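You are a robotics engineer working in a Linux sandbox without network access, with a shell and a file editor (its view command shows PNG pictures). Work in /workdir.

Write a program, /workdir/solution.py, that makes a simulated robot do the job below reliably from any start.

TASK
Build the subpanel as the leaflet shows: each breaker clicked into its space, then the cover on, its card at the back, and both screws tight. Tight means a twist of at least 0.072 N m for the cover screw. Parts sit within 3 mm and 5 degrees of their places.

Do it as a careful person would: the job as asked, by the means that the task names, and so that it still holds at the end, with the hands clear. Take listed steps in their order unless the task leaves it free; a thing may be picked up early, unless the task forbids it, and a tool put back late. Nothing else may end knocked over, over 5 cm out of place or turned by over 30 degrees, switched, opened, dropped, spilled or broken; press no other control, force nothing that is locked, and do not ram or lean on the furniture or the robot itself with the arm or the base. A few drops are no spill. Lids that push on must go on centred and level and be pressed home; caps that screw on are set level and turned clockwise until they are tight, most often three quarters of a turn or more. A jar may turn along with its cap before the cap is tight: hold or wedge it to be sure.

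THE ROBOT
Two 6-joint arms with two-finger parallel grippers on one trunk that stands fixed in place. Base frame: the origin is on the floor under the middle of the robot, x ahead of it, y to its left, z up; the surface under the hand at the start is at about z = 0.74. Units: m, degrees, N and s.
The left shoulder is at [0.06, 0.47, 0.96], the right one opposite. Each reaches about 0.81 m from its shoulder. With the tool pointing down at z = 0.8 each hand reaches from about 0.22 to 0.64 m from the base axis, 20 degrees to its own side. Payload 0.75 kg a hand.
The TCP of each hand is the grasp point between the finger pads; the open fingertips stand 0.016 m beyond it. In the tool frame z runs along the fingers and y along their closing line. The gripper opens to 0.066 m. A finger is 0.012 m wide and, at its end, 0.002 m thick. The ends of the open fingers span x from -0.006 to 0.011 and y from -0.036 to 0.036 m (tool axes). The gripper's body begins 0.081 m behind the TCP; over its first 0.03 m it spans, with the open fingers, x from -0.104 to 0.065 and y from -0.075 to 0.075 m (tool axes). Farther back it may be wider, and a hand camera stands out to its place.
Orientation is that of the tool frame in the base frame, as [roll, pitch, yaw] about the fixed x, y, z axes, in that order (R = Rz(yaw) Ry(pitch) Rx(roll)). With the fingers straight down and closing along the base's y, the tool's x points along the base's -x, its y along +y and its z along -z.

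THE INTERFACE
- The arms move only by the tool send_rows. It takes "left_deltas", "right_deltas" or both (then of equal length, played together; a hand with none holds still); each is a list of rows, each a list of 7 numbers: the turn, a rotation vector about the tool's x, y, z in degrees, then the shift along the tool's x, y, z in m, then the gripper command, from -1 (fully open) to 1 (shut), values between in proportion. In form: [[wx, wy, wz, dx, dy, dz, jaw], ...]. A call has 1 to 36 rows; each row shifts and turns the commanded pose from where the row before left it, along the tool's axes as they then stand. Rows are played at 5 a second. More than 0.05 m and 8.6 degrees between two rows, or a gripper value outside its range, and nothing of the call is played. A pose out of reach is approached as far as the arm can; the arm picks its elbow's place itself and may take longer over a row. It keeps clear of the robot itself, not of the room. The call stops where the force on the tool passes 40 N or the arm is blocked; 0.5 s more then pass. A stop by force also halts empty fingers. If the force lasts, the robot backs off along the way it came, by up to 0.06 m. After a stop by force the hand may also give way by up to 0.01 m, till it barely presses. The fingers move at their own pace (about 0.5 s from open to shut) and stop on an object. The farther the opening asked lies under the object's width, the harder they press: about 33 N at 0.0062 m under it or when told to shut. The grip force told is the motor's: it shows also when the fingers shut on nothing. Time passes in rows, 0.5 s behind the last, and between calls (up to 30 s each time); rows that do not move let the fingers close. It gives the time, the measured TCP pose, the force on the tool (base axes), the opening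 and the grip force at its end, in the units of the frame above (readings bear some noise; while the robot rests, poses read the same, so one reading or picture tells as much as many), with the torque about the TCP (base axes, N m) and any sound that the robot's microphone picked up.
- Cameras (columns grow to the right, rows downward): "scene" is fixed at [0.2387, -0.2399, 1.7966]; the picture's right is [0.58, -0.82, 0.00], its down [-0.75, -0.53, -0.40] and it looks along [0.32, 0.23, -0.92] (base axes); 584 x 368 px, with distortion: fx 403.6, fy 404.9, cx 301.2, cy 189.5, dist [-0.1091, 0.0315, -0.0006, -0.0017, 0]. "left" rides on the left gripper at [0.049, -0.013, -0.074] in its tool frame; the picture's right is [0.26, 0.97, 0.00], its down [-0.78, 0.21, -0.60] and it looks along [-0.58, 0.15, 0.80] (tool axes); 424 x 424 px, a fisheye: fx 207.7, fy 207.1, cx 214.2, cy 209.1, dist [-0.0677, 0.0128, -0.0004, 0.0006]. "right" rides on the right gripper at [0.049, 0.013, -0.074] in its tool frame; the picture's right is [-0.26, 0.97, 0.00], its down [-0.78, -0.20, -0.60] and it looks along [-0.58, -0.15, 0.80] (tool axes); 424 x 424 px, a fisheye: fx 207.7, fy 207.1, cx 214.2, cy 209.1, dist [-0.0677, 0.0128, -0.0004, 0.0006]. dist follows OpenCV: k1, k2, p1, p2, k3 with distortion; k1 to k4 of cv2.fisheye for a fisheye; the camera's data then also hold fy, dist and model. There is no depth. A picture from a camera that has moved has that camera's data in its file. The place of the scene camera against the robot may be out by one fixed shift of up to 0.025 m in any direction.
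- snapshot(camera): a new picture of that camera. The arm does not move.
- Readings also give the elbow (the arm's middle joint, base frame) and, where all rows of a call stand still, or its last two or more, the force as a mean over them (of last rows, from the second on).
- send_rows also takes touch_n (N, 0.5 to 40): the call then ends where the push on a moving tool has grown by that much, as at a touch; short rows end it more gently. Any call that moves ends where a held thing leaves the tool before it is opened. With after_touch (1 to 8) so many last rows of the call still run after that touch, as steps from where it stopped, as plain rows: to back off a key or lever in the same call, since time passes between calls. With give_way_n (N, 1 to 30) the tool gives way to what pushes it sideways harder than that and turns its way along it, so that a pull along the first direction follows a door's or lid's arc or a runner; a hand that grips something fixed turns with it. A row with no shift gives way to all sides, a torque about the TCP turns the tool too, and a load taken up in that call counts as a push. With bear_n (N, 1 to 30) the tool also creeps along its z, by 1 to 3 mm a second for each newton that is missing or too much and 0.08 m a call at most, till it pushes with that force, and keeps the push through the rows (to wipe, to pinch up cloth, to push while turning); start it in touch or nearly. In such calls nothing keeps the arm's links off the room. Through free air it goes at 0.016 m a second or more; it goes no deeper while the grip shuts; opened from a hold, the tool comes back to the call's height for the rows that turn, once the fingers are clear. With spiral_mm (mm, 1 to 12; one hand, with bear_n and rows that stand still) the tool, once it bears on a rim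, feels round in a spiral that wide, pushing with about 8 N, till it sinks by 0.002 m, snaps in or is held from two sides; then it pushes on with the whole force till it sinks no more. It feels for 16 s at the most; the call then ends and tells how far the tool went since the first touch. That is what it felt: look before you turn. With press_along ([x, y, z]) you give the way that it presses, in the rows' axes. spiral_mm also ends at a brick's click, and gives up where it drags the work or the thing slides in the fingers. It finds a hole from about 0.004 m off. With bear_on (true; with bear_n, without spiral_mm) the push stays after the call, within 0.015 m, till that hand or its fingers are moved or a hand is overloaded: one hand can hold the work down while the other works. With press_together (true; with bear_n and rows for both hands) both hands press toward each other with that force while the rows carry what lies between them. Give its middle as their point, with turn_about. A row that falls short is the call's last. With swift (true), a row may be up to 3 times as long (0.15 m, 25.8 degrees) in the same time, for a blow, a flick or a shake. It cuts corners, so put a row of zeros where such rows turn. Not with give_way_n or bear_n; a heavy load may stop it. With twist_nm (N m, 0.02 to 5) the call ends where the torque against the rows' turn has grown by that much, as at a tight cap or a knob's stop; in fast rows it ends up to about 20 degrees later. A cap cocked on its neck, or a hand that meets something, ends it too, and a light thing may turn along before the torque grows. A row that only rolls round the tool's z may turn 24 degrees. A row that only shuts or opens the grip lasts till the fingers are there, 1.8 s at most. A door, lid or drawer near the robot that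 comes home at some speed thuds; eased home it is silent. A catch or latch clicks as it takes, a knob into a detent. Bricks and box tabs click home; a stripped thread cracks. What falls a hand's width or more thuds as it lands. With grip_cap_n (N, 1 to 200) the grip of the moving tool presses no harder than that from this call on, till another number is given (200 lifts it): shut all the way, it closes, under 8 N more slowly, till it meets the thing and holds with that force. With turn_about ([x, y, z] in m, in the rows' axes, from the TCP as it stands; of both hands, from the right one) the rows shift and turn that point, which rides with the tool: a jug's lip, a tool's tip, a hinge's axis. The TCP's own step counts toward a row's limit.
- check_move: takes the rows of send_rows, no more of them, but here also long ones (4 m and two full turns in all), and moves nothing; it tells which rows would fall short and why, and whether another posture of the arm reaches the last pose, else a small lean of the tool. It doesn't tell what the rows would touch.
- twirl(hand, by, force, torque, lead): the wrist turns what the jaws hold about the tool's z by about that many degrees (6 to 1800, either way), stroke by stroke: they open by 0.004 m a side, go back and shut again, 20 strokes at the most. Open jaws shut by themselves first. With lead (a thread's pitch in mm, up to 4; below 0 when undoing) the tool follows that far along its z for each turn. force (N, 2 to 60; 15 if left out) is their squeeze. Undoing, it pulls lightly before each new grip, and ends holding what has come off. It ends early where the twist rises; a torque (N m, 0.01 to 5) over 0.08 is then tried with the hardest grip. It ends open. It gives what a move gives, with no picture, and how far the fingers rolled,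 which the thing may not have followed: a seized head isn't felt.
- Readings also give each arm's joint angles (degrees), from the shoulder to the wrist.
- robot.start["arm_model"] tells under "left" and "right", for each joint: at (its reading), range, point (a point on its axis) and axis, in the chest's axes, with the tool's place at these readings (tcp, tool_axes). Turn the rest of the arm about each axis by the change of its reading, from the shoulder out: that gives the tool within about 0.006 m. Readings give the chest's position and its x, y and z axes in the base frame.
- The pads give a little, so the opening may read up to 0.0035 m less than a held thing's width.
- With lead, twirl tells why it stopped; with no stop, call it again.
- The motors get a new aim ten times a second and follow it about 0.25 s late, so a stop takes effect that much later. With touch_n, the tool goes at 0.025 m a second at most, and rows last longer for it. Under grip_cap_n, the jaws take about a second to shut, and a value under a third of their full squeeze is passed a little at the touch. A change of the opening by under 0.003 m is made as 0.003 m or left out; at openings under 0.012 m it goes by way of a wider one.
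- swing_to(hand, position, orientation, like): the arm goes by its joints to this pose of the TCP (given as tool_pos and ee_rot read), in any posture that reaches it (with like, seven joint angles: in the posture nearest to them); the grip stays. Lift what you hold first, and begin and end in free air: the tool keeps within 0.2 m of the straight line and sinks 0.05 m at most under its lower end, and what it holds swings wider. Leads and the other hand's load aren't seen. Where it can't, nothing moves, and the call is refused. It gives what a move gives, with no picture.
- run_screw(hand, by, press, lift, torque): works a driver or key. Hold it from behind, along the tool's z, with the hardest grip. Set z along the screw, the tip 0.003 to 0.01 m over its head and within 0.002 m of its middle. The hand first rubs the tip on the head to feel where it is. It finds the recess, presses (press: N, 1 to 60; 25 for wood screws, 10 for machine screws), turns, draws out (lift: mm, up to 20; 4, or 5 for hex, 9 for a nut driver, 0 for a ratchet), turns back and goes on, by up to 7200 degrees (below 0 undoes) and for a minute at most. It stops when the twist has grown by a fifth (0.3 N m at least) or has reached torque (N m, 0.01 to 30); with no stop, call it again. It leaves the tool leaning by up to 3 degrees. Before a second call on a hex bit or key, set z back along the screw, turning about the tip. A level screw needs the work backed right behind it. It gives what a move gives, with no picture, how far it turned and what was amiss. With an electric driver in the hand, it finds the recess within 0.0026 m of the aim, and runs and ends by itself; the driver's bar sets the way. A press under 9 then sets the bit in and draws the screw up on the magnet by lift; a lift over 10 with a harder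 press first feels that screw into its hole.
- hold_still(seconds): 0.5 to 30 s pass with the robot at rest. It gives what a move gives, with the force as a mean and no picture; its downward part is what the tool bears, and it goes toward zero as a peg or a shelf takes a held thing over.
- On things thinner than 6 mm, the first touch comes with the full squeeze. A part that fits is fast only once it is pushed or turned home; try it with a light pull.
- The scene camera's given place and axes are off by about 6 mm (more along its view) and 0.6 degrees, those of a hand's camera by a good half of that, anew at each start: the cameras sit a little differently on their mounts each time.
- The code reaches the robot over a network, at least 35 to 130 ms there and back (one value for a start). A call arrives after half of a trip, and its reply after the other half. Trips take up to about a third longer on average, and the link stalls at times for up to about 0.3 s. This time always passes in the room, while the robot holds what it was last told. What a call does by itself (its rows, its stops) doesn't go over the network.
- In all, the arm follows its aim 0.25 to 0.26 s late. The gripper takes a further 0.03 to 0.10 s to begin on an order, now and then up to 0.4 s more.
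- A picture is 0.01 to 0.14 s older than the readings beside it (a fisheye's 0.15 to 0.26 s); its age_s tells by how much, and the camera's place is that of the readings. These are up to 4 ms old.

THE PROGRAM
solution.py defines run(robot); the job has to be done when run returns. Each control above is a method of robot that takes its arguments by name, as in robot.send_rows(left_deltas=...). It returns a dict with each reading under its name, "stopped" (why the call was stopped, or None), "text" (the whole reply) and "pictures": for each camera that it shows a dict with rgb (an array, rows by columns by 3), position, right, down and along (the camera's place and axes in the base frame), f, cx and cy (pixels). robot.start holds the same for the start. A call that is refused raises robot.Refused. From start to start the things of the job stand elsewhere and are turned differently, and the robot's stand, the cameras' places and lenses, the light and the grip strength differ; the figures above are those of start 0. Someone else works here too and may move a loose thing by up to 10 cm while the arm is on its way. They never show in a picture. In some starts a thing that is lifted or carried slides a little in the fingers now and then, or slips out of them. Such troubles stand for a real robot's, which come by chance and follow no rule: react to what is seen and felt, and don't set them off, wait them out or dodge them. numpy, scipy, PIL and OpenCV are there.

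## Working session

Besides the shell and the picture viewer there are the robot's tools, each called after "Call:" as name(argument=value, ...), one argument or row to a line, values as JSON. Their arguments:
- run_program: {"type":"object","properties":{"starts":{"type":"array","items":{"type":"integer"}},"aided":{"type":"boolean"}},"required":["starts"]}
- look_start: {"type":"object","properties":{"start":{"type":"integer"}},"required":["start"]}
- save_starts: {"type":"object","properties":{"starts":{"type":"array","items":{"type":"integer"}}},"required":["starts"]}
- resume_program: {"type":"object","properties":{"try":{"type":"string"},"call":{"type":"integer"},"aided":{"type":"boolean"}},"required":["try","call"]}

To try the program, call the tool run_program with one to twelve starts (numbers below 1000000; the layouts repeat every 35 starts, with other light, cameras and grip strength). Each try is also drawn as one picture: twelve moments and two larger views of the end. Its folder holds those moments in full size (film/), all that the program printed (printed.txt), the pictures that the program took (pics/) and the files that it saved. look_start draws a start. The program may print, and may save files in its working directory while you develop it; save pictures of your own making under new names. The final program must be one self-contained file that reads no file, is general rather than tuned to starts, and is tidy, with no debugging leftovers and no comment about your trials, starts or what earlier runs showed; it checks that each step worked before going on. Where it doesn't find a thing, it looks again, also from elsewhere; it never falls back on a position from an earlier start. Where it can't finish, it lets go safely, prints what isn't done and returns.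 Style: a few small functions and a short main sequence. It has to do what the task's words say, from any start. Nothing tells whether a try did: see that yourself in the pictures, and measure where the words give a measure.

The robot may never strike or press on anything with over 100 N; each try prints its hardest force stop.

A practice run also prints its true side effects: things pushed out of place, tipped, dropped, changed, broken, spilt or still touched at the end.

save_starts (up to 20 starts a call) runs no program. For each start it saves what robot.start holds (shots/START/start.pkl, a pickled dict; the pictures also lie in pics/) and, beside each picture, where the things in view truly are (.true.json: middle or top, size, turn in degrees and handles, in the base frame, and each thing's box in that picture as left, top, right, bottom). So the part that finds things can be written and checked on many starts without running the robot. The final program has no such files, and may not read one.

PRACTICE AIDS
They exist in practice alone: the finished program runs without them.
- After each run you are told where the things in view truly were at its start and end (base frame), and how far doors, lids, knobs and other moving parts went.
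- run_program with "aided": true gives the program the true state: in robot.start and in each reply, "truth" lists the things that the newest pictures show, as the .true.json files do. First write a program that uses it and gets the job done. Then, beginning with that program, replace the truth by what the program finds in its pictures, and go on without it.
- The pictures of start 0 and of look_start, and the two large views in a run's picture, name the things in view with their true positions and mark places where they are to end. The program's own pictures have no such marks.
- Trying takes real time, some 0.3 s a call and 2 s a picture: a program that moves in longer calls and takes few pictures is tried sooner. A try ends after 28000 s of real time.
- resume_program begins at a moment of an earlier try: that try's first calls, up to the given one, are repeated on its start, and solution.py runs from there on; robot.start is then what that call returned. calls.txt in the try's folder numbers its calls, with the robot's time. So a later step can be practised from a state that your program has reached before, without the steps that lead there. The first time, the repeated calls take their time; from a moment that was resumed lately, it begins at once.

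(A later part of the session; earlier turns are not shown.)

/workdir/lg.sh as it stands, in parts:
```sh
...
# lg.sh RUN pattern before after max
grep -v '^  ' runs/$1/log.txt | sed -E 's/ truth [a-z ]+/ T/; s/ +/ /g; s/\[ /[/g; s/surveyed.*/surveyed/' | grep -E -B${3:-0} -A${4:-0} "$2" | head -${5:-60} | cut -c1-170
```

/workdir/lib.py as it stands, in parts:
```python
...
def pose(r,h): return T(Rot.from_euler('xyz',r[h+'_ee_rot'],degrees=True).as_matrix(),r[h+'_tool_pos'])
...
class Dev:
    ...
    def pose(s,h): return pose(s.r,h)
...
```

Call:
run_program(
  starts=[0,1,3,5,7,10,12,16],
  aided=true,
)

```text
start 0: the program ran to its end; ended at 2639 s after 1279 calls; force stops 1, the hardest at 52 N; side effects: none; picture: runs/034_start0/film.png
truly, at the start (base frame, m): panel cover middle [0.714, 0.253, 0.756], turned -107.0 degrees; double breaker middle [0.686, -0.311, 0.765], turned -64.0 degrees; single breaker middle [0.526, 0.136, 0.752], turned 10.0 degrees; single breaker middle [0.524, -0.308, 0.752], turned -4.0 degrees; single breaker middle [0.415, 0.16, 0.752], turned -102.0 degrees; single breaker middle [0.529, -0.392, 0.782], turned -98.0 degrees; single breaker middle [0.532, 0.278, 0.752], turned -2.0 degrees; single breaker middle [0.549, -0.47, 0.752], turned 169.0 degrees; panel screwdriver middle [0.465, -0.1, 0.755], turned -112.0 degrees; subpanel box middle [0.62, -0.1, 0.777], turned -90.0 degrees
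truly, at the end (base frame, m): panel cover middle [0.714, 0.253, 0.756], turned -107.0 degrees; double breaker middle [0.328, -0.019, 0.794], turned -95.0 degrees; single breaker middle [0.466, 0.149, 0.752], turned 96.0 degrees; single breaker middle [0.322, -0.082, 0.794], turned -95.0 degrees; single breaker middle [0.32, -0.108, 0.794], turned -95.0 degrees; single breaker middle [0.324, -0.057, 0.794], turned -95.0 degrees; single breaker middle [0.316, -0.158, 0.794], turned -95.0 degrees; single breaker middle [0.318, -0.133, 0.794], turned -95.0 degrees; panel screwdriver middle [0.273, -0.571, 0.756], turned 70.0 degrees; subpanel box middle [0.321, -0.095, 0.777], turned -95.0 degrees; cover screw holder middle [0.65, -0.43, 0.749], turned -90.0 degrees
setback: the right arm was stopped on its way
setback: the right arm was stopped on its way
setback: the right arm was stopped on its way
setback: the blue is not where it was
setback: the red breaker does not click in
setback: something is in the left hand's way
setback: something is in the left hand's way
EXC Setback("something is in the left hand's way")
calls 1279 t 2639 cpu 173

start 1: the program ran to its end; ended at 2998 s after 1513 calls; force stops 0; side effects: none; picture: runs/034_start1/film.png
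truly, at the start (base frame, m): panel cover middle [0.64, 0.417, 0.756], turned 0.0 degrees; double breaker middle [0.64, -0.21, 0.765], turned 104.0 degrees; single breaker middle [0.507, 0.195, 0.782], turned -70.0 degrees; single breaker middle [0.363, -0.173, 0.752], turned 145.0 degrees; single breaker middle [0.472, 0.241, 0.752], turned 10.0 degrees; single breaker middle [0.512, -0.278, 0.782], turned -89.0 degrees; single breaker middle [0.336, 0.227, 0.752], turned -45.0 degrees; single breaker middle [0.413, -0.386, 0.752], turned 157.0 degrees; panel screwdriver middle [0.403, 0.045, 0.755], turned -83.0 degrees; subpanel box middle [0.57, 0.0, 0.777], turned -90.0 degrees; cover screw holder middle [0.6, -0.33, 0.749], turned -90.0 degrees
truly, at the end (base frame, m): panel cover middle [0.317, -0.071, 0.821], turned -85.0 degrees; double breaker middle [0.311, 0.004, 0.794], turned -86.0 degrees; single breaker middle [0.324, -0.16, 0.794], turned -85.0 degrees; single breaker middle [0.316, -0.059, 0.794], turned -85.0 degrees; single breaker middle [0.318, -0.084, 0.794], turned -86.0 degrees; single breaker middle [0.314, -0.034, 0.794], turned -85.0 degrees; single breaker middle [0.322, -0.135, 0.794], turned -85.0 degrees; single breaker middle [0.32, -0.11, 0.794], turned -86.0 degrees; cover screw middle [0.706, -0.347, 0.743], turned 107.0 degrees; cover screw middle [0.5, -0.323, 0.743], turned -129.0 degrees; cover screw holder middle [0.6, -0.33, 0.749], turned -90.0 degrees; panel screwdriver middle [0.299, 0.484, 0.755], turned 140.0 degrees; subpanel box middle [0.317, -0.072, 0.777], turned -85.0 degrees; leaflet middle [0.847, -0.105, 0.873], turned -91.0 degrees; cable staple box middle [0.87, -0.52, 0.755], turned -98.0 degrees
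setback: the left arm was stopped on its way
setback: the left arm was stopped on its way
setback: something is in the right hand's way
setback: the box is not where it was
setback: the box is not in sight
setback: the box is not in sight
EXC Setback('the box is not in sight')
calls 1513 t 2998 cpu 231

start 3: the program ran to its end; ended at 3458 s after 1674 calls; force stops 0; side effects: none; picture: runs/034_start3/film.png
truly, at the start (base frame, m): panel cover middle [0.741, 0.255, 0.756], turned -93.0 degrees; double breaker middle [0.613, -0.279, 0.765], turned -103.0 degrees; single breaker middle [0.351, 0.072, 0.752], turned 170.0 degrees; single breaker middle [0.318, -0.172, 0.752], turned 159.0 degrees; single breaker middle [0.577, 0.188, 0.752], turned 107.0 degrees; single breaker middle [0.449, -0.383, 0.752], turned -173.0 degrees; single breaker middle [0.4, 0.312, 0.752], turned 80.0 degrees; single breaker middle [0.437, -0.539, 0.752], turned -62.0 degrees; panel screwdriver middle [0.417, -0.093, 0.755], turned -91.0 degrees; subpanel box middle [0.57, -0.1, 0.777], turned -90.0 degrees
truly, at the end (base frame, m): panel cover middle [0.323, -0.094, 0.821], turned -94.0 degrees; double breaker middle [0.327, -0.018, 0.794], turned -94.0 degrees; single breaker middle [0.317, -0.183, 0.794], turned -94.0 degrees; single breaker middle [0.323, -0.081, 0.794], turned -93.0 degrees; single breaker middle [0.322, -0.107, 0.794], turned -94.0 degrees; single breaker middle [0.325, -0.056, 0.794], turned -93.0 degrees; single breaker middle [0.319, -0.158, 0.794], turned -94.0 degrees; single breaker middle [0.32, -0.132, 0.794], turned -94.0 degrees; cover screw middle [0.317, -0.461, 0.743], turned 49.0 degrees; panel screwdriver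 middle [0.267, -0.575, 0.755], turned 134.0 degrees; cover screw holder middle [0.66, -0.457, 0.749], turned -102.0 degrees; subpanel box middle [0.323, -0.094, 0.777], turned -93.0 degrees
setback: something is in the left hand's way
setback: the right arm was stopped on its way
setback: something is in the right hand's way
setback: something is in the right hand's way
setback: something is in the right hand's way
setback: the cover is not in the fingers
setback: the box is not in sight
setback: the box is not in sight
EXC Setback('the box is not in sight')
calls 1674 t 3458 cpu 256

start 5: the program ran to its end; ended at 1613 s after 867 calls; force stops 0; side effects: none; picture: runs/034_start5/film.png
truly, at the start (base frame, m): panel cover middle [0.702, 0.285, 0.756], turned -89.0 degrees; double breaker middle [0.648, -0.27, 0.765], turned -49.0 degrees; single breaker middle [0.343, 0.03, 0.752], turned -104.0 degrees; single breaker middle [0.549, -0.226, 0.752], turned -85.0 degrees; single breaker middle [0.533, 0.19, 0.752], turned -68.0 degrees; single breaker middle [0.327, -0.242, 0.752], turned -122.0 degrees; single breaker middle [0.341, 0.327, 0.752], turned -124.0 degrees; single breaker middle [0.394, -0.374, 0.752], turned -22.0 degrees; cover screw middle [0.478, -0.481, 0.743], turned -78.0 degrees; panel screwdriver middle [0.438, -0.062, 0.755], turned -83.0 degrees; subpanel box middle [0.57, -0.05, 0.777], turned -90.0 degrees
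truly, at the end (base frame, m): panel cover middle [0.472, 0.292, 0.756], turned -89.0 degrees; double breaker middle [0.327, -0.005, 0.794], turned -94.0 degrees; single breaker middle [0.318, -0.17, 0.794], turned -94.0 degrees; single breaker middle [0.324, -0.069, 0.794], turned -94.0 degrees; single breaker middle [0.322, -0.094, 0.794], turned -94.0 degrees; single breaker middle [0.325, -0.043, 0.794], turned -94.0 degrees; single breaker middle [0.319, -0.145, 0.794], turned -94.0 degrees; single breaker middle [0.321, -0.119, 0.794], turned -94.0 degrees; panel screwdriver middle [0.281, -0.569, 0.755], turned 126.0 degrees; cover screw holder middle [0.6, -0.38, 0.749], turned -90.0 degrees; subpanel box middle [0.323, -0.081, 0.777], turned -93.0 degrees
setback: the box is not where it was
setback: the box is not where it was
setback: the box is not where it was
EXC Setback('the box is not where it was')
calls 867 t 1613 cpu 88

start 7: the program ran to its end; ended at 2098 s after 1059 calls; force stops 0; side effects: none; picture: runs/034_start7/film.png
truly, at the start (base frame, m): panel cover middle [0.72, 0.295, 0.756], turned -103.0 degrees; double breaker middle [0.659, -0.274, 0.765], turned 166.0 degrees; single breaker middle [0.52, 0.16, 0.752], turned 140.0 degrees; single breaker middle [0.553, -0.229, 0.752], turned 9.0 degrees; single breaker middle [0.348, 0.125, 0.752], turned 51.0 degrees; single breaker middle [0.354, -0.255, 0.752], turned 128.0 degrees; single breaker middle [0.506, 0.295, 0.752], turned 124.0 degrees; single breaker middle [0.488, -0.384, 0.752], turned -94.0 degrees; cover screw middle [0.471, -0.311, 0.743], turned -93.0 degrees; panel screwdriver middle [0.479, -0.048, 0.755], turned -104.0 degrees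; subpanel box middle [0.62, -0.05, 0.777], turned -90.0 degrees
truly, at the end (base frame, m): panel cover middle [0.333, -0.086, 0.829], turned -94.0 degrees; double breaker middle [0.333, -0.01, 0.794], turned -93.0 degrees; single breaker middle [0.324, -0.175, 0.794], turned -93.0 degrees; single breaker middle [0.33, -0.074, 0.794], turned -93.0 degrees; single breaker middle [0.328, -0.099, 0.794], turned -94.0 degrees; single breaker middle [0.331, -0.048, 0.794], turned -93.0 degrees; single breaker middle [0.325, -0.15, 0.794], turned -93.0 degrees; single breaker middle [0.327, -0.124, 0.794], turned -93.0 degrees; cover screw middle [0.471, -0.311, 0.743], turned -93.0 degrees; subpanel box middle [0.329, -0.086, 0.777], turned -93.0 degrees; panel screwdriver middle [0.293, -0.587, 0.755], turned -87.0 degrees; cover screw holder middle [0.65, -0.38, 0.749], turned -90.0 degrees
setback: the right arm was stopped on its way
setback: the right arm was stopped on its way
setback: something is in the left hand's way
setback: the box is not where it was
setback: the cover is not in the fingers
EXC Setback('the cover is not in the fingers')
calls 1059 t 2098 cpu 121

start 10: the program ran to its end; ended at 1842 s after 956 calls; force stops 0; side effects: none; picture: runs/034_start10/film.png
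truly, at the start (base frame, m): panel cover middle [0.653, 0.235, 0.756], turned -93.0 degrees; double breaker middle [0.657, -0.304, 0.765], turned -128.0 degrees; single breaker middle [0.495, 0.086, 0.752], turned 102.0 degrees; single breaker middle [0.535, -0.326, 0.752], turned 114.0 degrees; single breaker middle [0.385, 0.149, 0.752], turned 20.0 degrees; single breaker middle [0.389, -0.309, 0.752], turned 24.0 degrees; single breaker middle [0.462, 0.334, 0.752], turned 73.0 degrees; single breaker middle [0.397, -0.52, 0.752], turned -75.0 degrees; cover screw middle [0.476, -0.471, 0.743], turned -149.0 degrees; cover screw middle [0.568, -0.511, 0.743], turned -7.0 degrees; panel screwdriver middle [0.398, -0.133, 0.755], turned -106.0 degrees; subpanel box middle [0.57, -0.1, 0.777], turned -90.0 degrees
truly, at the end (base frame, m): panel cover middle [0.324, -0.094, 0.821], turned -94.0 degrees; double breaker middle [0.329, -0.018, 0.794], turned -94.0 degrees; single breaker middle [0.325, -0.082, 0.794], turned -94.0 degrees; single breaker middle [0.324, -0.107, 0.794], turned -94.0 degrees; single breaker middle [0.322, -0.132, 0.794], turned -94.0 degrees; single breaker middle [0.327, -0.056, 0.794], turned -94.0 degrees; cover screw middle [0.575, -0.51, 0.743], turned -10.0 degrees; cover screw holder middle [0.6, -0.43, 0.749], turned -90.0 degrees; panel screwdriver middle [0.274, -0.574, 0.755], turned 133.0 degrees; cable staple box middle [0.87, -0.62, 0.755], turned -98.0 degrees
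setback: the hand does not reach the screw hole
setback: the hand does not reach the screw hole
setback: the hand does not reach the screw hole
EXC Setback('the hand does not reach the screw hole')
calls 956 t 1842 cpu 99

start 12: the program ran to its end; ended at 1476 s after 823 calls; force stops 0; side effects: none; picture: runs/034_start12/film.png
truly, at the start (base frame, m): panel cover middle [0.628, 0.336, 0.756], turned 170.0 degrees; double breaker middle [0.649, -0.295, 0.765], turned 90.0 degrees; single breaker middle [0.397, 0.133, 0.782], turned -120.0 degrees; single breaker middle [0.298, -0.157, 0.752], turned -137.0 degrees; single breaker middle [0.28, 0.065, 0.752], turned 170.0 degrees; single breaker middle [0.46, -0.329, 0.752], turned -121.0 degrees; single breaker middle [0.604, 0.173, 0.782], turned 103.0 degrees; single breaker middle [0.412, -0.486, 0.752], turned -144.0 degrees; panel screwdriver middle [0.414, -0.086, 0.755], turned -103.0 degrees; subpanel box middle [0.57, -0.05, 0.777], turned -90.0 degrees
truly, at the end (base frame, m): panel cover middle [0.321, -0.087, 0.821], turned -94.0 degrees; double breaker middle [0.327, -0.012, 0.794], turned -94.0 degrees; single breaker middle [0.316, -0.177, 0.794], turned -94.0 degrees; single breaker middle [0.322, -0.076, 0.794], turned -94.0 degrees; single breaker middle [0.321, -0.101, 0.794], turned -94.0 degrees; single breaker middle [0.319, -0.126, 0.794], turned -94.0 degrees; single breaker middle [0.317, -0.152, 0.794], turned -94.0 degrees; single breaker middle [0.324, -0.05, 0.794], turned -94.0 degrees; cover screw middle [0.722, -0.39, 0.743], turned -59.0 degrees; cover screw holder middle [0.6, -0.38, 0.749], turned -90.0 degrees; cable staple box middle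 [0.87, -0.57, 0.755], turned -98.0 degrees; leaflet middle [0.831, -0.097, 0.873], turned -90.0 degrees
setback: no screw can be taken
setback: no screw can be taken
setback: no screw can be taken
EXC Setback('no screw can be taken')
calls 823 t 1476 cpu 92

start 16: the program ran to its end; ended at 1962 s after 1022 calls; force stops 0; side effects: none; picture: runs/034_start16/film.png
truly, at the start (base frame, m): panel cover middle [0.684, 0.424, 0.756], turned -114.0 degrees; double breaker middle [0.665, -0.193, 0.765], turned -1.0 degrees; single breaker middle [0.439, 0.285, 0.782], turned -88.0 degrees; single breaker middle [0.385, -0.124, 0.782], turned -73.0 degrees; single breaker middle [0.324, 0.193, 0.752], turned -52.0 degrees; single breaker middle [0.518, -0.194, 0.752], turned -101.0 degrees; single breaker middle [0.435, 0.427, 0.752], turned 30.0 degrees; single breaker middle [0.437, -0.346, 0.752], turned 107.0 degrees; panel screwdriver middle [0.436, 0.049, 0.755], turned -89.0 degrees; cover screw holder middle [0.6, -0.28, 0.749], turned -90.0 degrees
truly, at the end (base frame, m): panel cover middle [0.315, -0.079, 0.821], turned -85.0 degrees; double breaker middle [0.308, -0.005, 0.794], turned -86.0 degrees; single breaker middle [0.321, -0.169, 0.794], turned -86.0 degrees; single breaker middle [0.313, -0.068, 0.794], turned -86.0 degrees; single breaker middle [0.315, -0.093, 0.794], turned -86.0 degrees; single breaker middle [0.317, -0.118, 0.794], turned -86.0 degrees; single breaker middle [0.319, -0.144, 0.794], turned -86.0 degrees; single breaker middle [0.311, -0.043, 0.794], turned -86.0 degrees; cover screw middle [0.461, -0.425, 0.743], turned -95.0 degrees; cover screw holder middle [0.6, -0.28, 0.749],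 turned -90.0 degrees; panel screwdriver middle [0.305, 0.396, 0.755], turned 135.0 degrees; subpanel box middle [0.314, -0.081, 0.777], turned -85.0 degrees; cable staple box middle [0.87, -0.47, 0.755], turned -98.0 degrees
setback: something is in the left hand's way
setback: the hand does not reach the screw hole
setback: the hand does not reach the screw hole
setback: the hand does not reach the screw hole
EXC Setback('the hand does not reach the screw hole')
calls 1022 t 1962 cpu 106
```

```bash
cd /workdir && for s in 0 1 3 5 7 10 12 16; do echo "== $s"; grep -E "SETBACK|CHECKPOINT (b8|cover|station)|blocked|!!" runs/034_start$s/log.txt | grep -v "heard" | sed -E 's/ +/ /g' | cut -c1-200; done
```

```text
== 0
[110 245s] !! send_rows stopped in row 5 (right hand): the held thing left the tool; the commanded pose is now the measured one
[110 245s] SETBACK the right arm was stopped on its way
[246 523s] CHECKPOINT station
[253 539s] !! send_rows stopped in row 6 (right hand): the held thing left the tool; the commanded pose is now the measured one
[253 539s] SETBACK the right arm was stopped on its way
[454 921s] SETBACK the right arm was stopped on its way
[695 1402s] SETBACK the blue is not where it was
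[900 1844s] !! send_rows stopped in row 9 (right hand): the force on the tool passed its limit at 52 N (the readings are from after the stop); the commanded pose is now the measured one
[944 1908s] SETBACK the red breaker does not click in
[1156 2370s] blocked [-1.8608 3.732 -4.1603 0.828 1.0446 -0.1153] [ 1.7 -0.9 2.3]
[1157 2372s] SETBACK something is in the left hand's way
[1278 2638s] blocked [-4.4339 5.9126 -3.3093 1.3544 0.7286 0.9538] [-3.2 1.8 3.3]
[1279 2639s] SETBACK something is in the left hand's way
== 1
[190 377s] CHECKPOINT station
[429 818s] !! send_rows stopped in row 5 (left hand): the held thing left the tool; the commanded pose is now the measured one
[429 818s] SETBACK the left arm was stopped on its way
[539 1052s] !! send_rows stopped in row 6 (left hand): the held thing left the tool; the commanded pose is now the measured one
[539 1052s] SETBACK the left arm was stopped on its way
[713 1411s] blocked [-4.0213 -0.8739 -3.374 -0.6159 0.5392 0.0924] [-5.1 -5.4 0.7]
[714 1412s] SETBACK something is in the right hand's way
[842 1676s] CHECKPOINT b8
[1001 1914s] SETBACK the box is not where it was
[1261 2464s] SETBACK the box is not in sight
[1513 2998s] SETBACK the box is not in sight
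== 3
[109 248s] blocked [ 1.5477 -1.0048 4.8729 -0.3075 -0.0929 -0.1546] [ 1.7 -2.2 1.7]
[110 249s] SETBACK something is in the left hand's way
[312 687s] CHECKPOINT station
[338 766s] !! send_rows stopped in row 1 (right hand): the held thing left the tool; the commanded pose is now the measured one
[338 766s] SETBACK the right arm was stopped on its way
[682 1424s] blocked [-4.7828 -2.7378 -7.1231 -0.5869 0.5577 0.193 ] [0.9 1.8 0.8]
[683 1426s] SETBACK something is in the right hand's way
[833 1731s] blocked [-0.0026 4.4634 9.3508 1.4624 -0.5589 0.2751] [-5.9 -9.6 1.4]
[834 1733s] SETBACK something is in the right hand's way
[938 1966s] blocked [-4.6864 -1.2645 -2.4024 -0.1446 0.3061 0.0025] [ -4.7 -10.1 1.5]
[939 1967s] SETBACK something is in the right hand's way
[1080 2268s] CHECKPOINT b8
[1162 2387s] !! send_rows stopped in row 5 (left hand): the held thing left the tool; the commanded pose is now the measured one
[1163 2387s] SETBACK the cover is not in the fingers
[1421 2926s] SETBACK the box is not in sight
[1674 3458s] SETBACK the box is not in sight
== 5
[180 374s] CHECKPOINT station
[534 996s] CHECKPOINT b8
[583 1071s] SETBACK the box is not where it was
[707 1313s] SETBACK the box is not where it was
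[860 1600s] SETBACK the box is not where it was
== 7
[125 272s] !! send_rows stopped in row 7 (right hand): the held thing left the tool; the commanded pose is now the measured one
[125 272s] SETBACK the right arm was stopped on its way
[291 607s] CHECKPOINT station
[593 1152s] SETBACK the right arm was stopped on its way
[774 1521s] CHECKPOINT b8
[803 1574s] blocked [ -4.0655 2.5919 -11.2789 1.1957 0.1593 -0.37 ] [-3.1 8.1 1.5]
[804 1576s] SETBACK something is in the left hand's way
[926 1830s] SETBACK the box is not where it was
[1057 2094s] SETBACK the cover is not in the fingers
== 10
[176 380s] CHECKPOINT station
[559 1091s] CHECKPOINT b8
[670 1246s] CHECKPOINT cover
[710 1317s] SETBACK the hand does not reach the screw hole
[826 1563s] SETBACK the hand does not reach the screw hole
[940 1805s] SETBACK the hand does not reach the screw hole
== 12
[167 350s] CHECKPOINT station
[559 958s] CHECKPOINT b8
[616 1049s] CHECKPOINT cover
[646 1106s] SETBACK no screw can be taken
[735 1290s] SETBACK no screw can be taken
[823 1476s] SETBACK no screw can be taken
== 16
[207 392s] CHECKPOINT station
[494 891s] blocked [-4.7485 -1.9692 0.037 -0.284 0.7988 -0.2513] [-5.7 6.9 -0.1]
[495 892s] SETBACK something is in the left hand's way
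[650 1210s] CHECKPOINT b8
[700 1304s] CHECKPOINT cover
[777 1458s] SETBACK the hand does not reach the screw hole
[892 1694s] SETBACK the hand does not reach the screw hole
[1006 1926s] SETBACK the hand does not reach the screw hole
```

```bash
cd /workdir && f(){ sed -E 's/ truth [a-z ]+/ T/; s/ +/ /g; s/\[ /[/g; s/surveyed.*/surveyed/' runs/034_start$1/log.txt | awk -v a=$2 -v b=$3 '{n=substr($1,2)+0} n>=a&&n<=b' | cut -c1-170; }; echo == 10; f 10 559 712; echo == 12; f 12 559 650
```

```text
== 10
[559 1091s] confirm red 0.5146 [-1.8 0.4 2.6 0.6 1.5 0.4] v101 T[1.9 -2.9 -2.2] tilt 0
[559 1091s] CHECKPOINT b8
[563 1101s] confirm cover 0.605 [1.3 -0.9 -1. -0. -0. -0.4] v102 T[-1.8 0.7 1.4] tilt 0
[568 1110s] drag lead [0.0008 -0.0007 0. ] [7.6 -1.5 -5.4]
[569 1110s] confirm cover 0.5342 [0.7 -2.2 -0.2 -0. -0.2 -0.5] v103 T[-1.5 2.8 1.5] tilt 0
[570 1113s] drag lead [0.0018 -0.0002 0. ] [6.4 -1.8 -6.6]
[571 1113s] confirm cover 0.5441 [-0.1 -0.3 -0.2 0. -0.3 -0.1] v104 T[-1.7 1.9 1.5] tilt 0
[575 1118s] confirm cover 0.602 [0. 1.6 -0.2 0.1 -0. 0.1] v105 T[-1.7 1.3 0.6] tilt 0
[578 1123s] confirm cover 0.5751 [-0.4 -1.7 -0. 0.1 0. 0.1] v106 T[-1.3 3.1 0.7] tilt 0
[581 1128s] taken cover 0.0116 [-0.5 0.9 -0.6 -0.2 -0.1 -0.1]
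[583 1133s] held cover 0.7629 [0.9 0.9 0.4 -0.2 0. 0.1] v107 T[-2. 2.3 2.9] tilt 1
[583 1133s] confirm box 0.5742 [5.6 -5.8 -4.4 -0.3 -0.3 -0.2] v108 T[-5.3 3. -5.7] tilt 0
[585 1135s] held cover 0.8224 [0.2 -0.9 -0.2 -0.3 -0.1 -0.4] v109 T[-2.5 2.1 3.8] tilt 1
[585 1135s] confirm box 0.2775 [-0.9 1.5 2.8 -0.5 -0.4 0.1] v110 T[-4.2 1.1 -8.5] tilt 0
[587 1138s] held cover 0.8563 [0. -0.1 -0.1 0. -0. 0. ] v111 T[-2.6 2.3 2.8] tilt 1
[587 1138s] confirm box 0.4127 [8.1 -4.2 1.8 -1.7 -5.4 -2.1] v112 T[-7.9 3.8 -10. ] tilt 0
[592 1144s] hover [0.1699 0.4955 13.1607 1.9663 0.4998 0.1198] [1.2 -3.3 5.2]
[593 1146s] tap 0.005 [1.4918 -1.8753 13.1234 -0.5192 0.5902 0.5779] [0. 1.4 6.1]
[594 1146s] held cover 0.8655 [-0.8 1.2 -2.4 3.2 2.7 -0.2] v113 T[-3.5 1.9 3.6] tilt 2
[594 1146s] confirm box 0.2914 [-4.2 0. -0.8 0.2 3.4 0.2] v114 T[-6.4 4. -9.5] tilt 0
[594 1146s] rests [0.4906 0.3707 10.7515 2.4549 -0.0205 0.1333]
[596 1148s] held cover 0.821 [-0.2 1.4 -1.2 3.1 1.3 0.1] v115 T[-2.7 1.5 3.4] tilt 5
[596 1148s] confirm box 0.1764 [-0.8 14.5 9.5 2.8 -3.5 0.6] v116 T[-1.8 3.7 -1.8] tilt 0
[601 1155s] hover [0.053 0.9411 11.1219 0.4935 1.0788 -0.7015] [-0.6 0.6 -0.3]
[602 1157s] tap 0.005 [-1.3939 -0.9941 7.4215 -0.1145 0.1301 0.0396] [-0.2 -0.4 0.2]
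[603 1159s] tap 0.001 [-0.2388 -0.7759 4.8176 -0.2069 0.1424 -0.2485] [-0.1 -1.8 3.7]
[604 1159s] held cover 0.7842 [0.3 -0.8 1.9 -3.1 -0.8 -1.1] v117 T[-3.3 1.6 2.7] tilt 8
[604 1159s] confirm box 0.3324 [-4.9 -12.4 -10.5 -1.3 6.8 -0.6] v118 T[-3.5 3. -8.5] tilt 0
[604 1159s] rests [-3.6363 9.3785 16.7571 -2.0705 -7.4253 -0.5654]
[606 1161s] held cover 0.823 [0.1 -2.3 1.5 -3.8 -1.3 -0.6] v119 T[-2.6 2.8 3.1] tilt 7
[606 1161s] confirm box 0.3488 [-1.5 0.9 0.1 -0. 0.1 0. ] v120 T[-2.1 2. -8.5] tilt 0
[611 1168s] hover [-0.1413 0.0412 13.034 0.1285 -0.4703 -0.0953] [-0.3 0.8 -8.2]
[612 1170s] tap 0.005 [0.9623 -0.22 6.8128 0.0099 0.0115 0.4452] [-0.4 -1.1 0.1]
[613 1171s] tap 0.001 [1.118 -0.7051 5.8157 -0.2535 0.275 0.5641] [-2.1 0.8 2.6]
[614 1171s] held cover 0.847 [-0. 0.1 0.1 -0.4 -0.3 0.4] v121 T[-3. 2.9 3.7] tilt 2
[614 1171s] confirm box 0.4865 [1.6 -1.8 -0.8 -0.3 -0.1 -0.2] v122 T[-3.6 3.6 -7.7] tilt 0
[614 1171s] rests [-1.1574 1.9448 6.3721 -0.2821 0.1174 1.1744]
[616 1173s] held cover 0.8476 [0.1 0.3 0.2 -0.7 -0. 0.5] v123 T[-2. 2.4 3.2] tilt 2
[616 1173s] confirm box 0.3491 [0.2 -1.3 0.3 -0.7 -0.4 -0.2] v124 T[-3.5 4.3 -7.9] tilt 0
[618 1176s] hover [-0.2517 -0.116 12.2298 -0.9357 0.5446 -0.3474] [-1.9 1.7 -1. ]
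[619 1178s] tap 0.005 [1.8774 -2.285 9.7959 -0.4348 -0.1386 0.1519] [-3.2 5.7 0.4]
[620 1178s] held cover 0.8588 [0.3 1.3 -0. 2.7 -0.6 0.1] v125 T[-3. 2. 3.] tilt 0
[620 1178s] confirm box 0.4675 [7.7 1.8 1.1 0.5 -5.1 0.4] v126 T[-7. 2.9 -8.9] tilt 0
[620 1178s] rests [-0.4984 -2.4209 8.9094 1.7744 4.5025 -0.0867]
[622 1180s] held cover 0.8521 [0.2 1.5 -0.3 2.7 -0.2 0.1] v127 T[-2.3 2.5 3.9] tilt 1
[622 1180s] confirm box 0.2891 [-4.2 14.6 7.5 3.7 0.3 3. ] v128 T[-2. 3.5 0.6] tilt 0
[627 1187s] hover [-0.0055 1.2701 12.5462 0.2251 -0.3319 -0.1312] [3. -6.2 -7.4]
[628 1189s] tap 0.005 [-0.4876 0.2022 6.8369 -0.0176 -0.0607 -0.0872] [-0.5 1.8 2.1]
[629 1190s] tap 0.001 [-0.1472 -0.5717 6.2323 -0.2362 -0.189 -0.0572] [-1.2 3.2 4.5]
[630 1190s] held cover 0.8437 [0. -2.3 0.3 -6.3 0. -0.5] v129 T[-2.5 1.7 2.7] tilt 6
[630 1190s] confirm box 0.3219 [-5. -14.9 -8.3 -3.7 5.9 -3. ] v130 T[-2.9 3.3 -8.3] tilt 0
[630 1190s] rests [-1.6126 8.0661 14.8455 -2.941 -5.8666 2.8427]
[632 1192s] held cover 0.8345 [-0.1 -2.4 0.2 -6.5 0.4 -0.5] v131 T[-2.5 2.6 2.9] tilt 6
[632 1192s] confirm box 0.3662 [2.3 -4. -1.1 -1.1 -1.3 -1.3] v132 T[-4.1 6.4 -7.2] tilt 0
[637 1199s] hover [0.3861 -0.8257 11.4976 -0.0789 -0.3226 0.1206] [-0.9 0.8 -0.2]
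[638 1201s] tap 0.005 [0.6572 -0.8111 10.7099 -0.4397 -0.101 0.118 ] [-2. 2. 1.8]
[639 1201s] held cover 0.8629 [0.1 1.2 -0.1 2.8 -0.5 0.2] v133 T[-2.5 2.2 3.6] tilt 0
[639 1201s] confirm box 0.4277 [7.4 4.8 1.7 1.1 -5.1 2. ] v134 T[-7.3 2.6 -8.8] tilt 0
[639 1201s] rests [-2.2041 -2.9257 9.408 1.2163 4.5013 -1.6736]
[641 1202s] held cover 0.8694 [0. 0.9 -0.2 2.6 -0.4 -0.1] v135 T[-2.2 2.7 3.7] tilt 1
[641 1202s] confirm box 0.2512 [-10. 11.1 9.8 2.8 2.3 -0.2] v136 T[1.8 5.8 -1.7] tilt 0
[646 1209s] hover [-0.4394 0.7015 13.1076 -0.0809 -0.2549 0.0159] [3.2 -4.5 -8.4]
[647 1211s] tap 0.005 [0.8793 -1.1744 8.9286 -0.5249 0.0623 -0.0313] [-2.6 5.3 -1.3]
[648 1211s] held cover 0.8709 [-0.2 -1.1 -0.2 -2.2 0.5 -0.3] v137 T[-2.2 2.1 3.2] tilt 2
[648 1211s] confirm box 0.2896 [0.7 -11.3 -10.4 -3. 3.6 0.2] v138 T[-2.9 2.6 -8.4] tilt 0
[648 1211s] rests [-4.4987 6.7728 19.1522 0.3406 -3.054 -0.368 ]
[650 1213s] held cover 0.8726 [-0.2 -1.2 -0.3 -2.3 0.5 -0.4] v139 T[-2.2 2.3 3.2] tilt 2
[650 1213s] confirm box 0.2556 [1.8 1.5 0.3 0.6 -1.4 1. ] v140 T[-3.5 1.6 -8.7] tilt 0
[655 1220s] hover [-0.6984 -0.9129 12.7363 0.3033 0.3068 -0.2302] [-1.7 1.9 -2.8]
[656 1222s] tap 0.005 [0.1411 0.6434 6.1125 0.0229 0.3257 0.1065] [1.6 -1.5 -1.7]
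[657 1223s] tap 0.001 [0.0674 0.2538 2.3973 0.1164 0.2265 0.0714] [0.7 -0.4 -0.8]
[658 1225s] tap -0.002 [0.2072 -0.2272 0.2898 0.0004 0.0688 -0.0046] [0.8 -0.3 0.8]
[670 1246s] seated cover 0.8464 [-0.2 0.9 -0.5 0.2 -1.1 -0.2] v141 T[-0.7 -4.1 1.2] tilt 0
[670 1246s] seated cover 0.8464 [-0.2 0.9 -0.5 0.2 -1.1 -0.2] v142 T[-0.7 -4.1 1.2] tilt 0
[670 1246s] seated cover 0.8464 [-0.2 0.9 -0.5 0.2 -1.1 -0.2] v143 T[-0.7 -4.1 1.2] tilt 0
[670 1246s] CHECKPOINT cover
[674 1258s] confirm screw 0.3282 [-0.6 -1.7 -0. -0. -0. 1.8] v144 T[2.2 0.9 -0.5] tilt 82
[681 1268s] taken screw 0.0079 [2. -0.1 0.5 -0.3 -0.1 0.1]
[682 1268s] pinched screw 0.0 [0. 0. 0. 0. 0. 0.] v145 T[2.7 1.1 -0.5] tilt 82
[685 1275s] confirm box 0.6017 [1.1 -0.7 -0.7 0.1 -1. -0.3] v146 T[-1. -2.4 -10.4] tilt 0
[687 1278s] confirm box 0.578 [0. -0.2 -0.2 0. 0. -0. ] v147 T[-1. -2.2 -10.2] tilt 0
[691 1283s] hover [-0.3344 0.2383 2.425 0.2737 0.1965 -0.537 ] [-1. -0.6 1.4]
[692 1285s] tap 0.002 [2.2343 0.348 -2.4532 0.1852 -0.6937 -0.0332] [-4.7 -2.2 2.7]
[694 1290s] tap 0.004 [-1.7128 -0.5751 -5.4314 0.0548 0.1923 0.2588] [2.6 -0.4 3.9]
[695 1291s] tap 0.006 [0.0976 -0.1609 -5.9237 -0.014 -0.0287 0.0107] [-8.3 -5.4 5.1]
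[697 1296s] tap 0.008 [0.5809 0.2709 -8.7673 0.465 -0.8297 0.6172] [-3.3 -1.3 2.8]
[700 1300s] entered screw v148 T[0.1 -2.5 -1. ] tilt 0
[700 1300s] CHECKPOINT in-1
[703 1307s] confirm screw 0.6818 [0.5 0.9 -0. 0. -0. 1.1] v149 T[0.5 -0.9 -0.5] tilt 82
[708 1315s] taken screw 0.0079 [1.6 0.3 0.4 0.2 0.2 -0.5]
[709 1315s] pinched screw 0.0 [0. 0. 0. 0. 0. 0.] v150 T[1.1 -1.4 0.5] tilt 82
[710 1317s] SETBACK the hand does not reach the screw hole
== 12
[559 958s] confirm red 0.4849 [-2.8 0.7 3.2 1. 2.2 1.1] v90 T[1. -2.3 -3.5] tilt 0
[559 958s] CHECKPOINT b8
[563 968s] confirm cover 0.6635 [0.1 0.6 0. -0. 0.1 -0.1] v91 T[0.5 -4.4 0.6] tilt 0
[568 977s] drag lead [-0.0008 -0.001 0. ] [7.3 -0.9 -3.1]
[569 977s] confirm cover 0.5565 [1. -0.1 -0. -0.1 0.1 0.2] v92 T[0.4 -3.2 0.3] tilt 0
[570 980s] drag lead [0.0007 -0.0012 0. ] [6.1 -1.1 -4.5]
[571 980s] confirm cover 0.5695 [0.8 0.2 0.1 -0.1 0.1 -0.1] v93 T[-0.4 -3.6 0.2] tilt 0
[575 984s] confirm cover 0.6649 [-0.3 0.1 0.3 -0.1 0. 0.1] v94 T[-0.2 -3.7 -0.2] tilt 0
[578 991s] confirm cover 0.702 [0.4 0.1 -0.7 -0. -0.1 0.2] v95 T[-0.5 -3.8 0.5] tilt 0
[581 996s] taken cover 0.0116 [-0.8 0.5 -0.1 0. 0.4 -0. ]
[583 1002s] held cover 0.8369 [-0.8 0.1 -0. -0.7 0.5 0.1] v96 T[-0.2 -3.5 0.2] tilt 1
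[583 1002s] confirm box 0.4825 [-0.9 2.1 3.1 1.6 0.6 0.1] v97 T[0.6 9.2 3. ] tilt 0
[585 1004s] held cover 0.8503 [-0.2 0.7 0.7 0.6 0.4 0.2] v98 T[-0.3 -3.2 -0.8] tilt 3
[585 1004s] confirm box 0.4889 [-0.1 -0.9 -0.7 -0.5 0.1 -0. ] v99 T[0.6 9.7 3.7] tilt 0
[587 1006s] held cover 0.8391 [0.2 -1.1 -1.1 -0.6 -0.6 -0.2] v100 T[0.1 -2.7 0.3] tilt 2
[587 1006s] confirm box 0.4595 [-1.1 -0.4 -0.1 -0.6 0.4 0.3] v101 T[1.4 9.6 3.9] tilt 0
[592 1012s] hover [-0.1931 0.3598 10.7509 -1.4823 0.9655 -0.4961] [0.6 -1.8 -3.5]
[593 1014s] tap 0.005 [-1.1164 1.1422 7.9208 -0.242 -0.0634 -0.1363] [-2.3 6.2 -2.6]
[594 1016s] tap 0.001 [-0.417 0.9417 2.6398 0.1412 -0.3447 -0.1929] [-1.4 5.4 -1.7]
[595 1018s] tap -0.002 [1.8307 -1.0627 1.8152 -0.6517 -0.208 -0.1507] [0.3 0.9 -1.7]
[596 1018s] held cover 0.8417 [-0.1 -0. -0.1 -0.1 -0.1 0. ] v102 T[0.5 -2.5 0.8] tilt 1
[596 1018s] confirm box 0.5294 [1.6 2.7 1.3 1.6 -1.1 0.2] v103 T[0.7 8.2 2.6] tilt 0
[596 1018s] rests [0.923 -1.6743 0.5724 -2.3296 0.8361 -0.3128]
[598 1020s] held cover 0.8339 [-0. 0.1 -0. 0.1 0.1 -0. ] v104 T[-0.7 -2.4 0.6] tilt 1
[598 1020s] confirm box 0.4761 [-2. -3. -0.5 -1.7 1.6 -0.5] v105 T[1.5 9.8 3.1] tilt 0
[601 1024s] hover [0.2687 0.1273 11.6338 -0.6377 1.129 -0.0034] [-1.9 2.7 -1.8]
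[602 1026s] tap 0.005 [0.3686 1.5006 5.395 -0.1111 -0.1962 -0.1701] [0. 1.3 0.1]
[603 1027s] tap 0.001 [-0.4368 0.3996 1.1036 0.0934 -0.0358 0.13 ] [-2.6 7.2 -2.9]
[604 1028s] tap -0.002 [0.45 0.5069 -1.0021 0.1003 0.0548 -0.0214] [-3.3 6.4 -1.7]
[616 1049s] seated cover 0.8719 [-0.2 0.9 -0.6 0.3 -0.8 0. ] v106 T[-1. -3.7 0.5] tilt 0
[616 1049s] seated cover 0.8719 [-0.2 0.9 -0.6 0.3 -0.8 0. ] v107 T[-1. -3.7 0.5] tilt 0
[616 1049s] seated cover 0.8719 [-0.2 0.9 -0.6 0.3 -0.8 0. ] v108 T[-1. -3.7 0.5] tilt 0
[616 1049s] CHECKPOINT cover
[619 1057s] confirm screw 0.6662 [-0.6 -1.4 -0. 0. -0. 2.6] v109 T[-0.6 -2.2 -0.5] tilt 82
[623 1063s] taken screw 0.0078 [0.3 0.8 0.7 0. 0.1 0. ]
[624 1063s] pinched screw 0.0 [0. 0. 0. 0. 0. 0.] v110 T[-1.2 -1.9 -0.5] tilt 82
[628 1076s] confirm box 0.6102 [1.2 -0.3 -0.6 0.1 -0.7 -0. ] v111 T[-0.5 9.6 5.8] tilt 0
[630 1078s] confirm box 0.6233 [0.1 0.2 -0. -0. 0. -0. ] v112 T[-0.7 9.4 5.9] tilt 0
[632 1081s] hover [0.2599 0.094 2.5063 0.1044 -0.0212 0.0589] [1.2 -0.5 -4. ]
[633 1083s] tap 0.002 [-0.1934 0.0874 -1.863 0.2533 0.0702 0.3432] [0.3 0. 2.4]
[635 1088s] tap 0.004 [0.2963 1.6222 -2.5592 0.5312 0.1804 -0.2369] [2.5 -1.4 9.4]
[637 1092s] tap 0.006 [-0.2291 1.9437 -2.866 0.6644 -0.2242 0.3145] [-2. -0.9 10. ]
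[639 1096s] hover [0.4166 -0.1466 2.7088 0.0445 -0.2991 0.1357] [1.4 1.5 2.2]
[640 1098s] tap 0.002 [0.0865 0.2249 -2.165 0.2244 -0.2617 0.2421] [2.2 -0.3 2.4]
[641 1099s] tap 0.004 [0.3919 0.3045 -3.2807 -0.0249 -0.244 -0.1133] [1.8 -1. 3.9]
[642 1101s] tap 0.006 [0.617 0.0036 -5.8191 0.0271 0.027 0.0029] [-6.9 -3.7 2.5]
[643 1102s] tap 0.008 [0.1753 -0.2299 -8.8704 0.1638 -0.043 -0.0599] [0.4 -1.7 2.8]
[646 1106s] entered screw v113 T[-1.9 -2.9 -2.1] tilt 0
[646 1106s] CHECKPOINT in-1
[646 1106s] SETBACK no screw can be taken
```

```bash
cd /workdir && export OMP_NUM_THREADS=1 && rm -f v/a.png && python3 vw.py 034_start10 3 0 1.3 108 110 112 116 145 150
```

```text
(no output)
```

View /workdir/v/a.png

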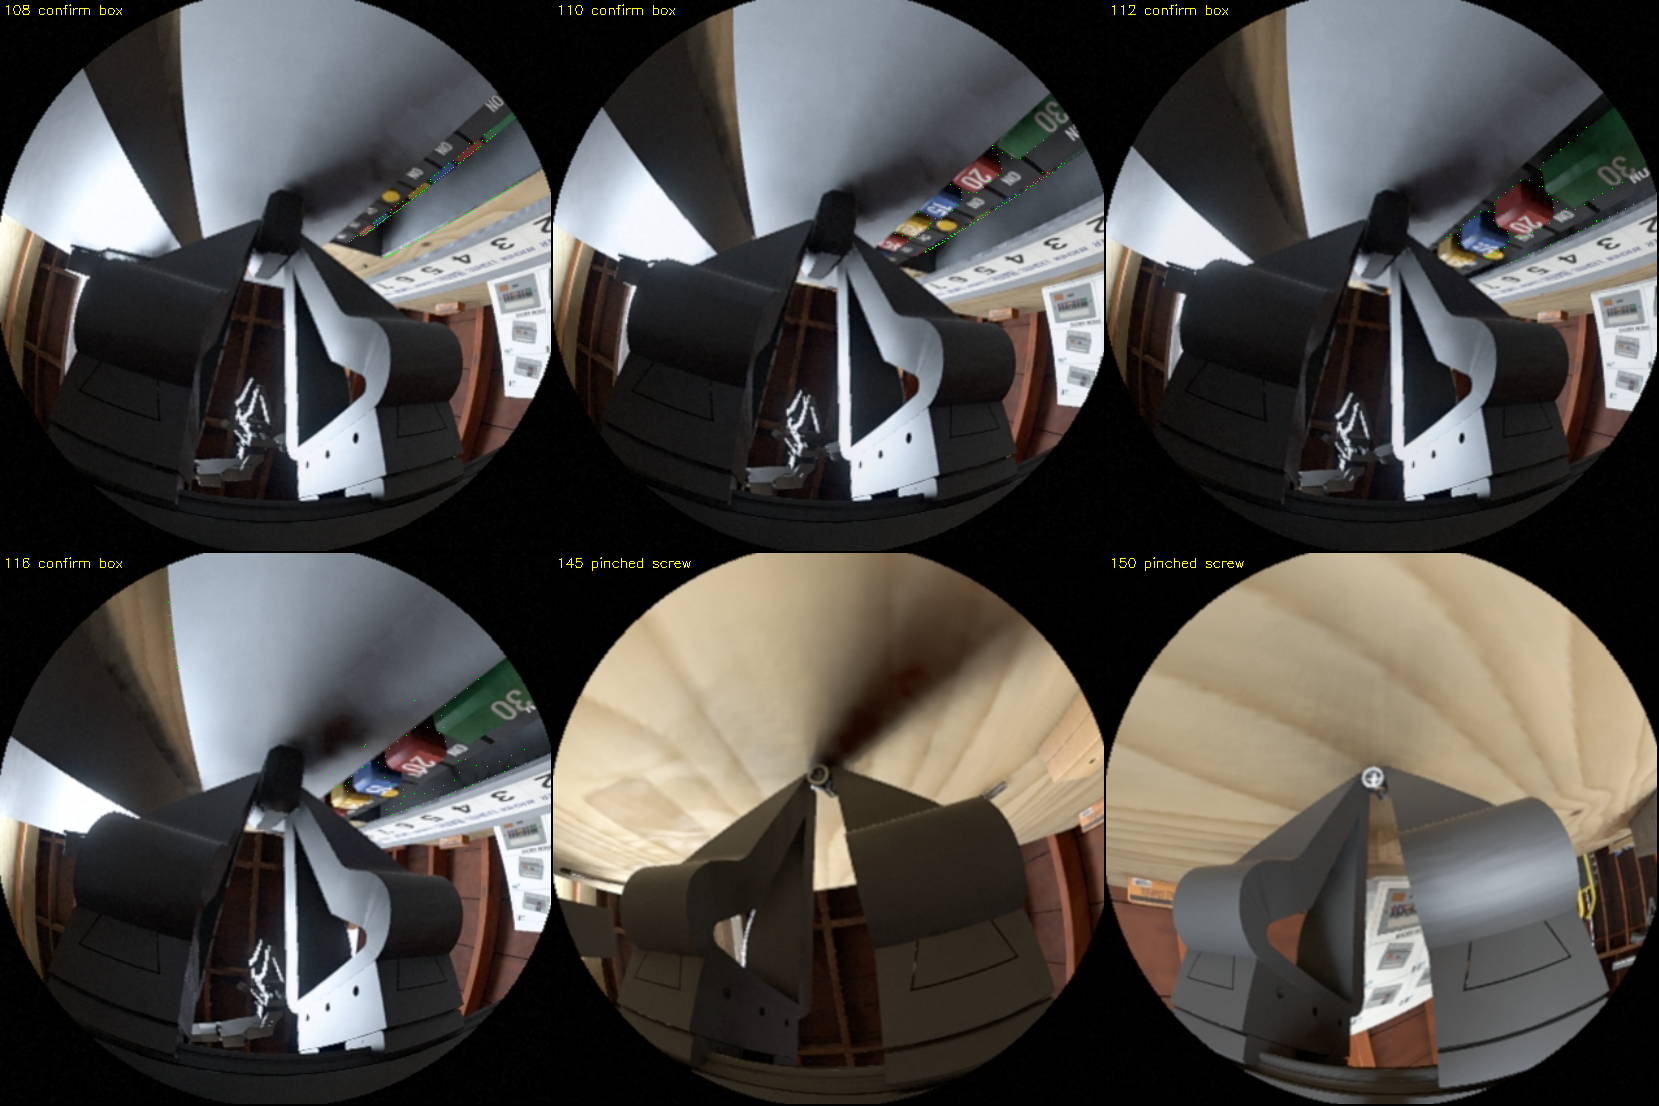

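```bash
cd /workdir && cat > lr.sh <<'E'
#!/bin/bash
# lr.sh RUN from to : log lines by call number
sed -E 's/ truth [a-z ]+/ T/; s/ +/ /g; s/\[ /[/g; s/surveyed.*/surveyed/; s/; the commanded pose.*//; s/ [0-9]+s\]/]/' runs/$1/log.txt | awk -v a=$2 -v b=$3 '{n=substr($1,2)+0} n>=a&&n<=b' | cut -c1-170
E
chmod +x lr.sh; r=034_start; ./lr.sh ${r}0 448 454; echo; ./lr.sh ${r}0 690 695; echo; ./lr.sh ${r}0 880 915; echo; ./lr.sh ${r}7 586 593; echo; ./lr.sh ${r}7 798 804; echo; ./lr.sh ${r}3 676 683; echo; ./lr.sh ${r}3 828 834; echo;  ./lr.sh ${r}3 1150 1163
```

```text
[450] confirm blue 0.6884 [-0.9 -0.6 -0.1 0.1 0. 0.7] v50 T[-3.6 -5.2 -0.5] tilt 0
[453] taken blue 0.0432 [0. -0.3 -0.5 -0.2 0.1 0.4]
[454] !! send_rows stopped in row 10 (right hand): the held thing left the tool
[454] SETBACK the right arm was stopped on its way

[690] confirm red 0.6643 [-1.7 -0.2 2.4 0.2 0.9 0.6] v86 T[-1. -2.7 -1.9] tilt 0
[690] CHECKPOINT b6
[695] confirm blue 0.07 [0. 0. 0. -0. 0. 0.] v87 T[19.2 87.2 -0.7] tilt 90
[695] SETBACK the blue is not where it was

[882] taken red 0.0432 [-0.2 -0.8 -0.3 -0.3 -0.1 0.1]
[884] held red 0.7357 [0.2 -1. -0.8 -1.1 -0.7 0. ] v110 T[-1.9 -5.4 -0.7] tilt 1
[889] confirm red 0.6323 [2. 0.8 1.3 -0. -0.2 -0.9] v111 T[-1.9 -4.8 0.2] tilt 0
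[892] confirm red 0.2728 [0.6 0.6 -0.3 0.1 -0.1 0.9] v112 T[-2.4 -5.3 0.5] tilt 0
[895] taken red 0.0432 [-0.6 0.6 1.3 -0. 0.1 0.1]
[897] held red 0.5628 [-1. -5.3 0.9 -4.2 0.3 2.3] v113 T[-2.1 -1.5 0.7] tilt 0
[897] confirm box 0.5005 [-0.1 -0.2 0.3 -0.1 0. 0. ] v114 T[-1.8 -3.1 -10.5] tilt 0
[899] down 0.07 red [2. 0.4 0.9] [-1.4 -0.1 -2.2 -0.3 0.4 0. ]
[900] !! send_rows stopped in row 9 (right hand): the force on the tool passed its limit at 52 N (the readings are from after the stop)
[902] held red 0.6685 [-1.5 -1.5 1.8 -0.6 0.8 0.3] v115 T[-1.8 -4. 0.1] tilt 4
[902] confirm box 0.6314 [0. 0.1 0. 0. -0. -0. ] v116 T[-1.8 -3.2 -10.6] tilt 0
[905] down 0.07 red [-0.9 -0.6 -0.6] [-0.4 0.1 -0.5 -0. -0.2 -0.1]
[910] down 0.018 red [-1.1 -1.5 0.2] [-0.2 0.8 -0.3 0.1 -0. -0.2]
[911] held red 0.7355 [-0.6 -0.3 1.5 0.2 0.3 0.2] v117 T[-1.7 -2.8 -1.9] tilt 0
[911] confirm box 0.5501 [0.2 -0.3 -0.1 0.1 0. 0.1] v118 T[-2. -2.8 -10.5] tilt 0

[586] confirm red 0.3526 [0.4 0.4 0.2 0.2 0. 0.7] v88 T[5.7 -0.7 0.5] tilt 0
[592] taken red 0.0433 [-2. -1.8 -0.6 0. 0.3 0.1]
[593] !! send_rows stopped in row 8 (right hand): the held thing left the tool
[593] SETBACK the right arm was stopped on its way

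[798] taken cover 0.0117 [0. -0.8 0.8 0.4 0.1 -0.4]
[800] held cover 0.7741 [0.4 -1.3 1.8 -0.3 0.3 -1.5] v116 T[5.6 4.3 0.5] tilt 1
[800] confirm box 0.4233 [4.1 -5.7 -2.7 -0.8 0.3 -0.4] v117 T[2.9 4.7 -8. ] tilt 0
[802] held cover 0.713 [0.4 0.4 -0.5 0.4 -0.5 1.3] v118 T[5.6 4. 1.1] tilt 1
[802] confirm box 0.289 [5.7 -3. -4. 0.2 -1.2 0.2] v119 T[-1.9 7.8 -4. ] tilt 0
[803] blocked [-4.0655 2.5919 -11.2789 1.1957 0.1593 -0.37 ] [-3.1 8.1 1.5]
[804] SETBACK something is in the left hand's way

[677] confirm blue 0.3315 [-0.1 -1.5 1.3 0.3 -0. 0.5] v92 T[1.1 -1.3 0.2] tilt 0
[681] confirm blue 0.4607 [0.1 -1.3 -0.4 0. -0.3 -0.5] v93 T[1.1 0. 0.6] tilt 0
[682] blocked [-4.7828 -2.7378 -7.1231 -0.5869 0.5577 0.193 ] [0.9 1.8 0.8]
[683] SETBACK something is in the right hand's way

[828] confirm blue 0.7127 [-0.4 -1.1 1.1 -0.9 0.4 0.7] v108 T[0.5 1.2 -1.2] tilt 0
[828] CHECKPOINT b7
[832] confirm red 0.4779 [0.3 -3.1 -0.3 0.1 -0.3 -0. ] v109 T[1.5 1.8 1.2] tilt 0
[833] blocked [-0.0026 4.4634 9.3508 1.4624 -0.5589 0.2751] [-5.9 -9.6 1.4]
[834] SETBACK something is in the right hand's way

[1152] hover [-1.1323 -1.9182 15.3831 -0.5967 0.2518 -0.1025] [-7.3 6.8 5.8]
[1153] tap 0.005 [-1.235 -1.3241 13.7702 -0.7587 0.015 -0.2384] [-4. 2.3 7.6]
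[1154] held cover 0.8746 [3.4 0.4 -4.2 1.7 -1. 0.4] v160 T[1.2 1.1 0.4] tilt 1
[1154] confirm box 0.3866 [8.8 -0.4 1.6 -0.5 -5.5 0.1] v161 T[-3.8 -11.1 4.1] tilt 0
[1154] rests [1.131 -1.8646 8.539 1.4579 4.4638 0.1694]
[1156] held cover 0.8815 [3.5 0.1 -3.9 0.9 -1.3 0.2] v162 T[1.3 1. 0.5] tilt 1
[1156] confirm box 0.4176 [0.3 -0.5 -0.1 -0.2 -0.2 -0. ] v163 T[-3.9 -10.8 4.2] tilt 0
[1161] hover [1.024 0.106 13.3659 -0.7266 -0.32 0.1845] [2. -0.3 3.4]
[1162] !! send_rows stopped in row 5 (left hand): the held thing left the tool
[1162] tap 0.005 [-0.8397 -0.5858 9.2694 -0.2231 0.0067 -0.2455] [0.5 1. -0.4]
[1163] SETBACK the cover is not in the fingers
```

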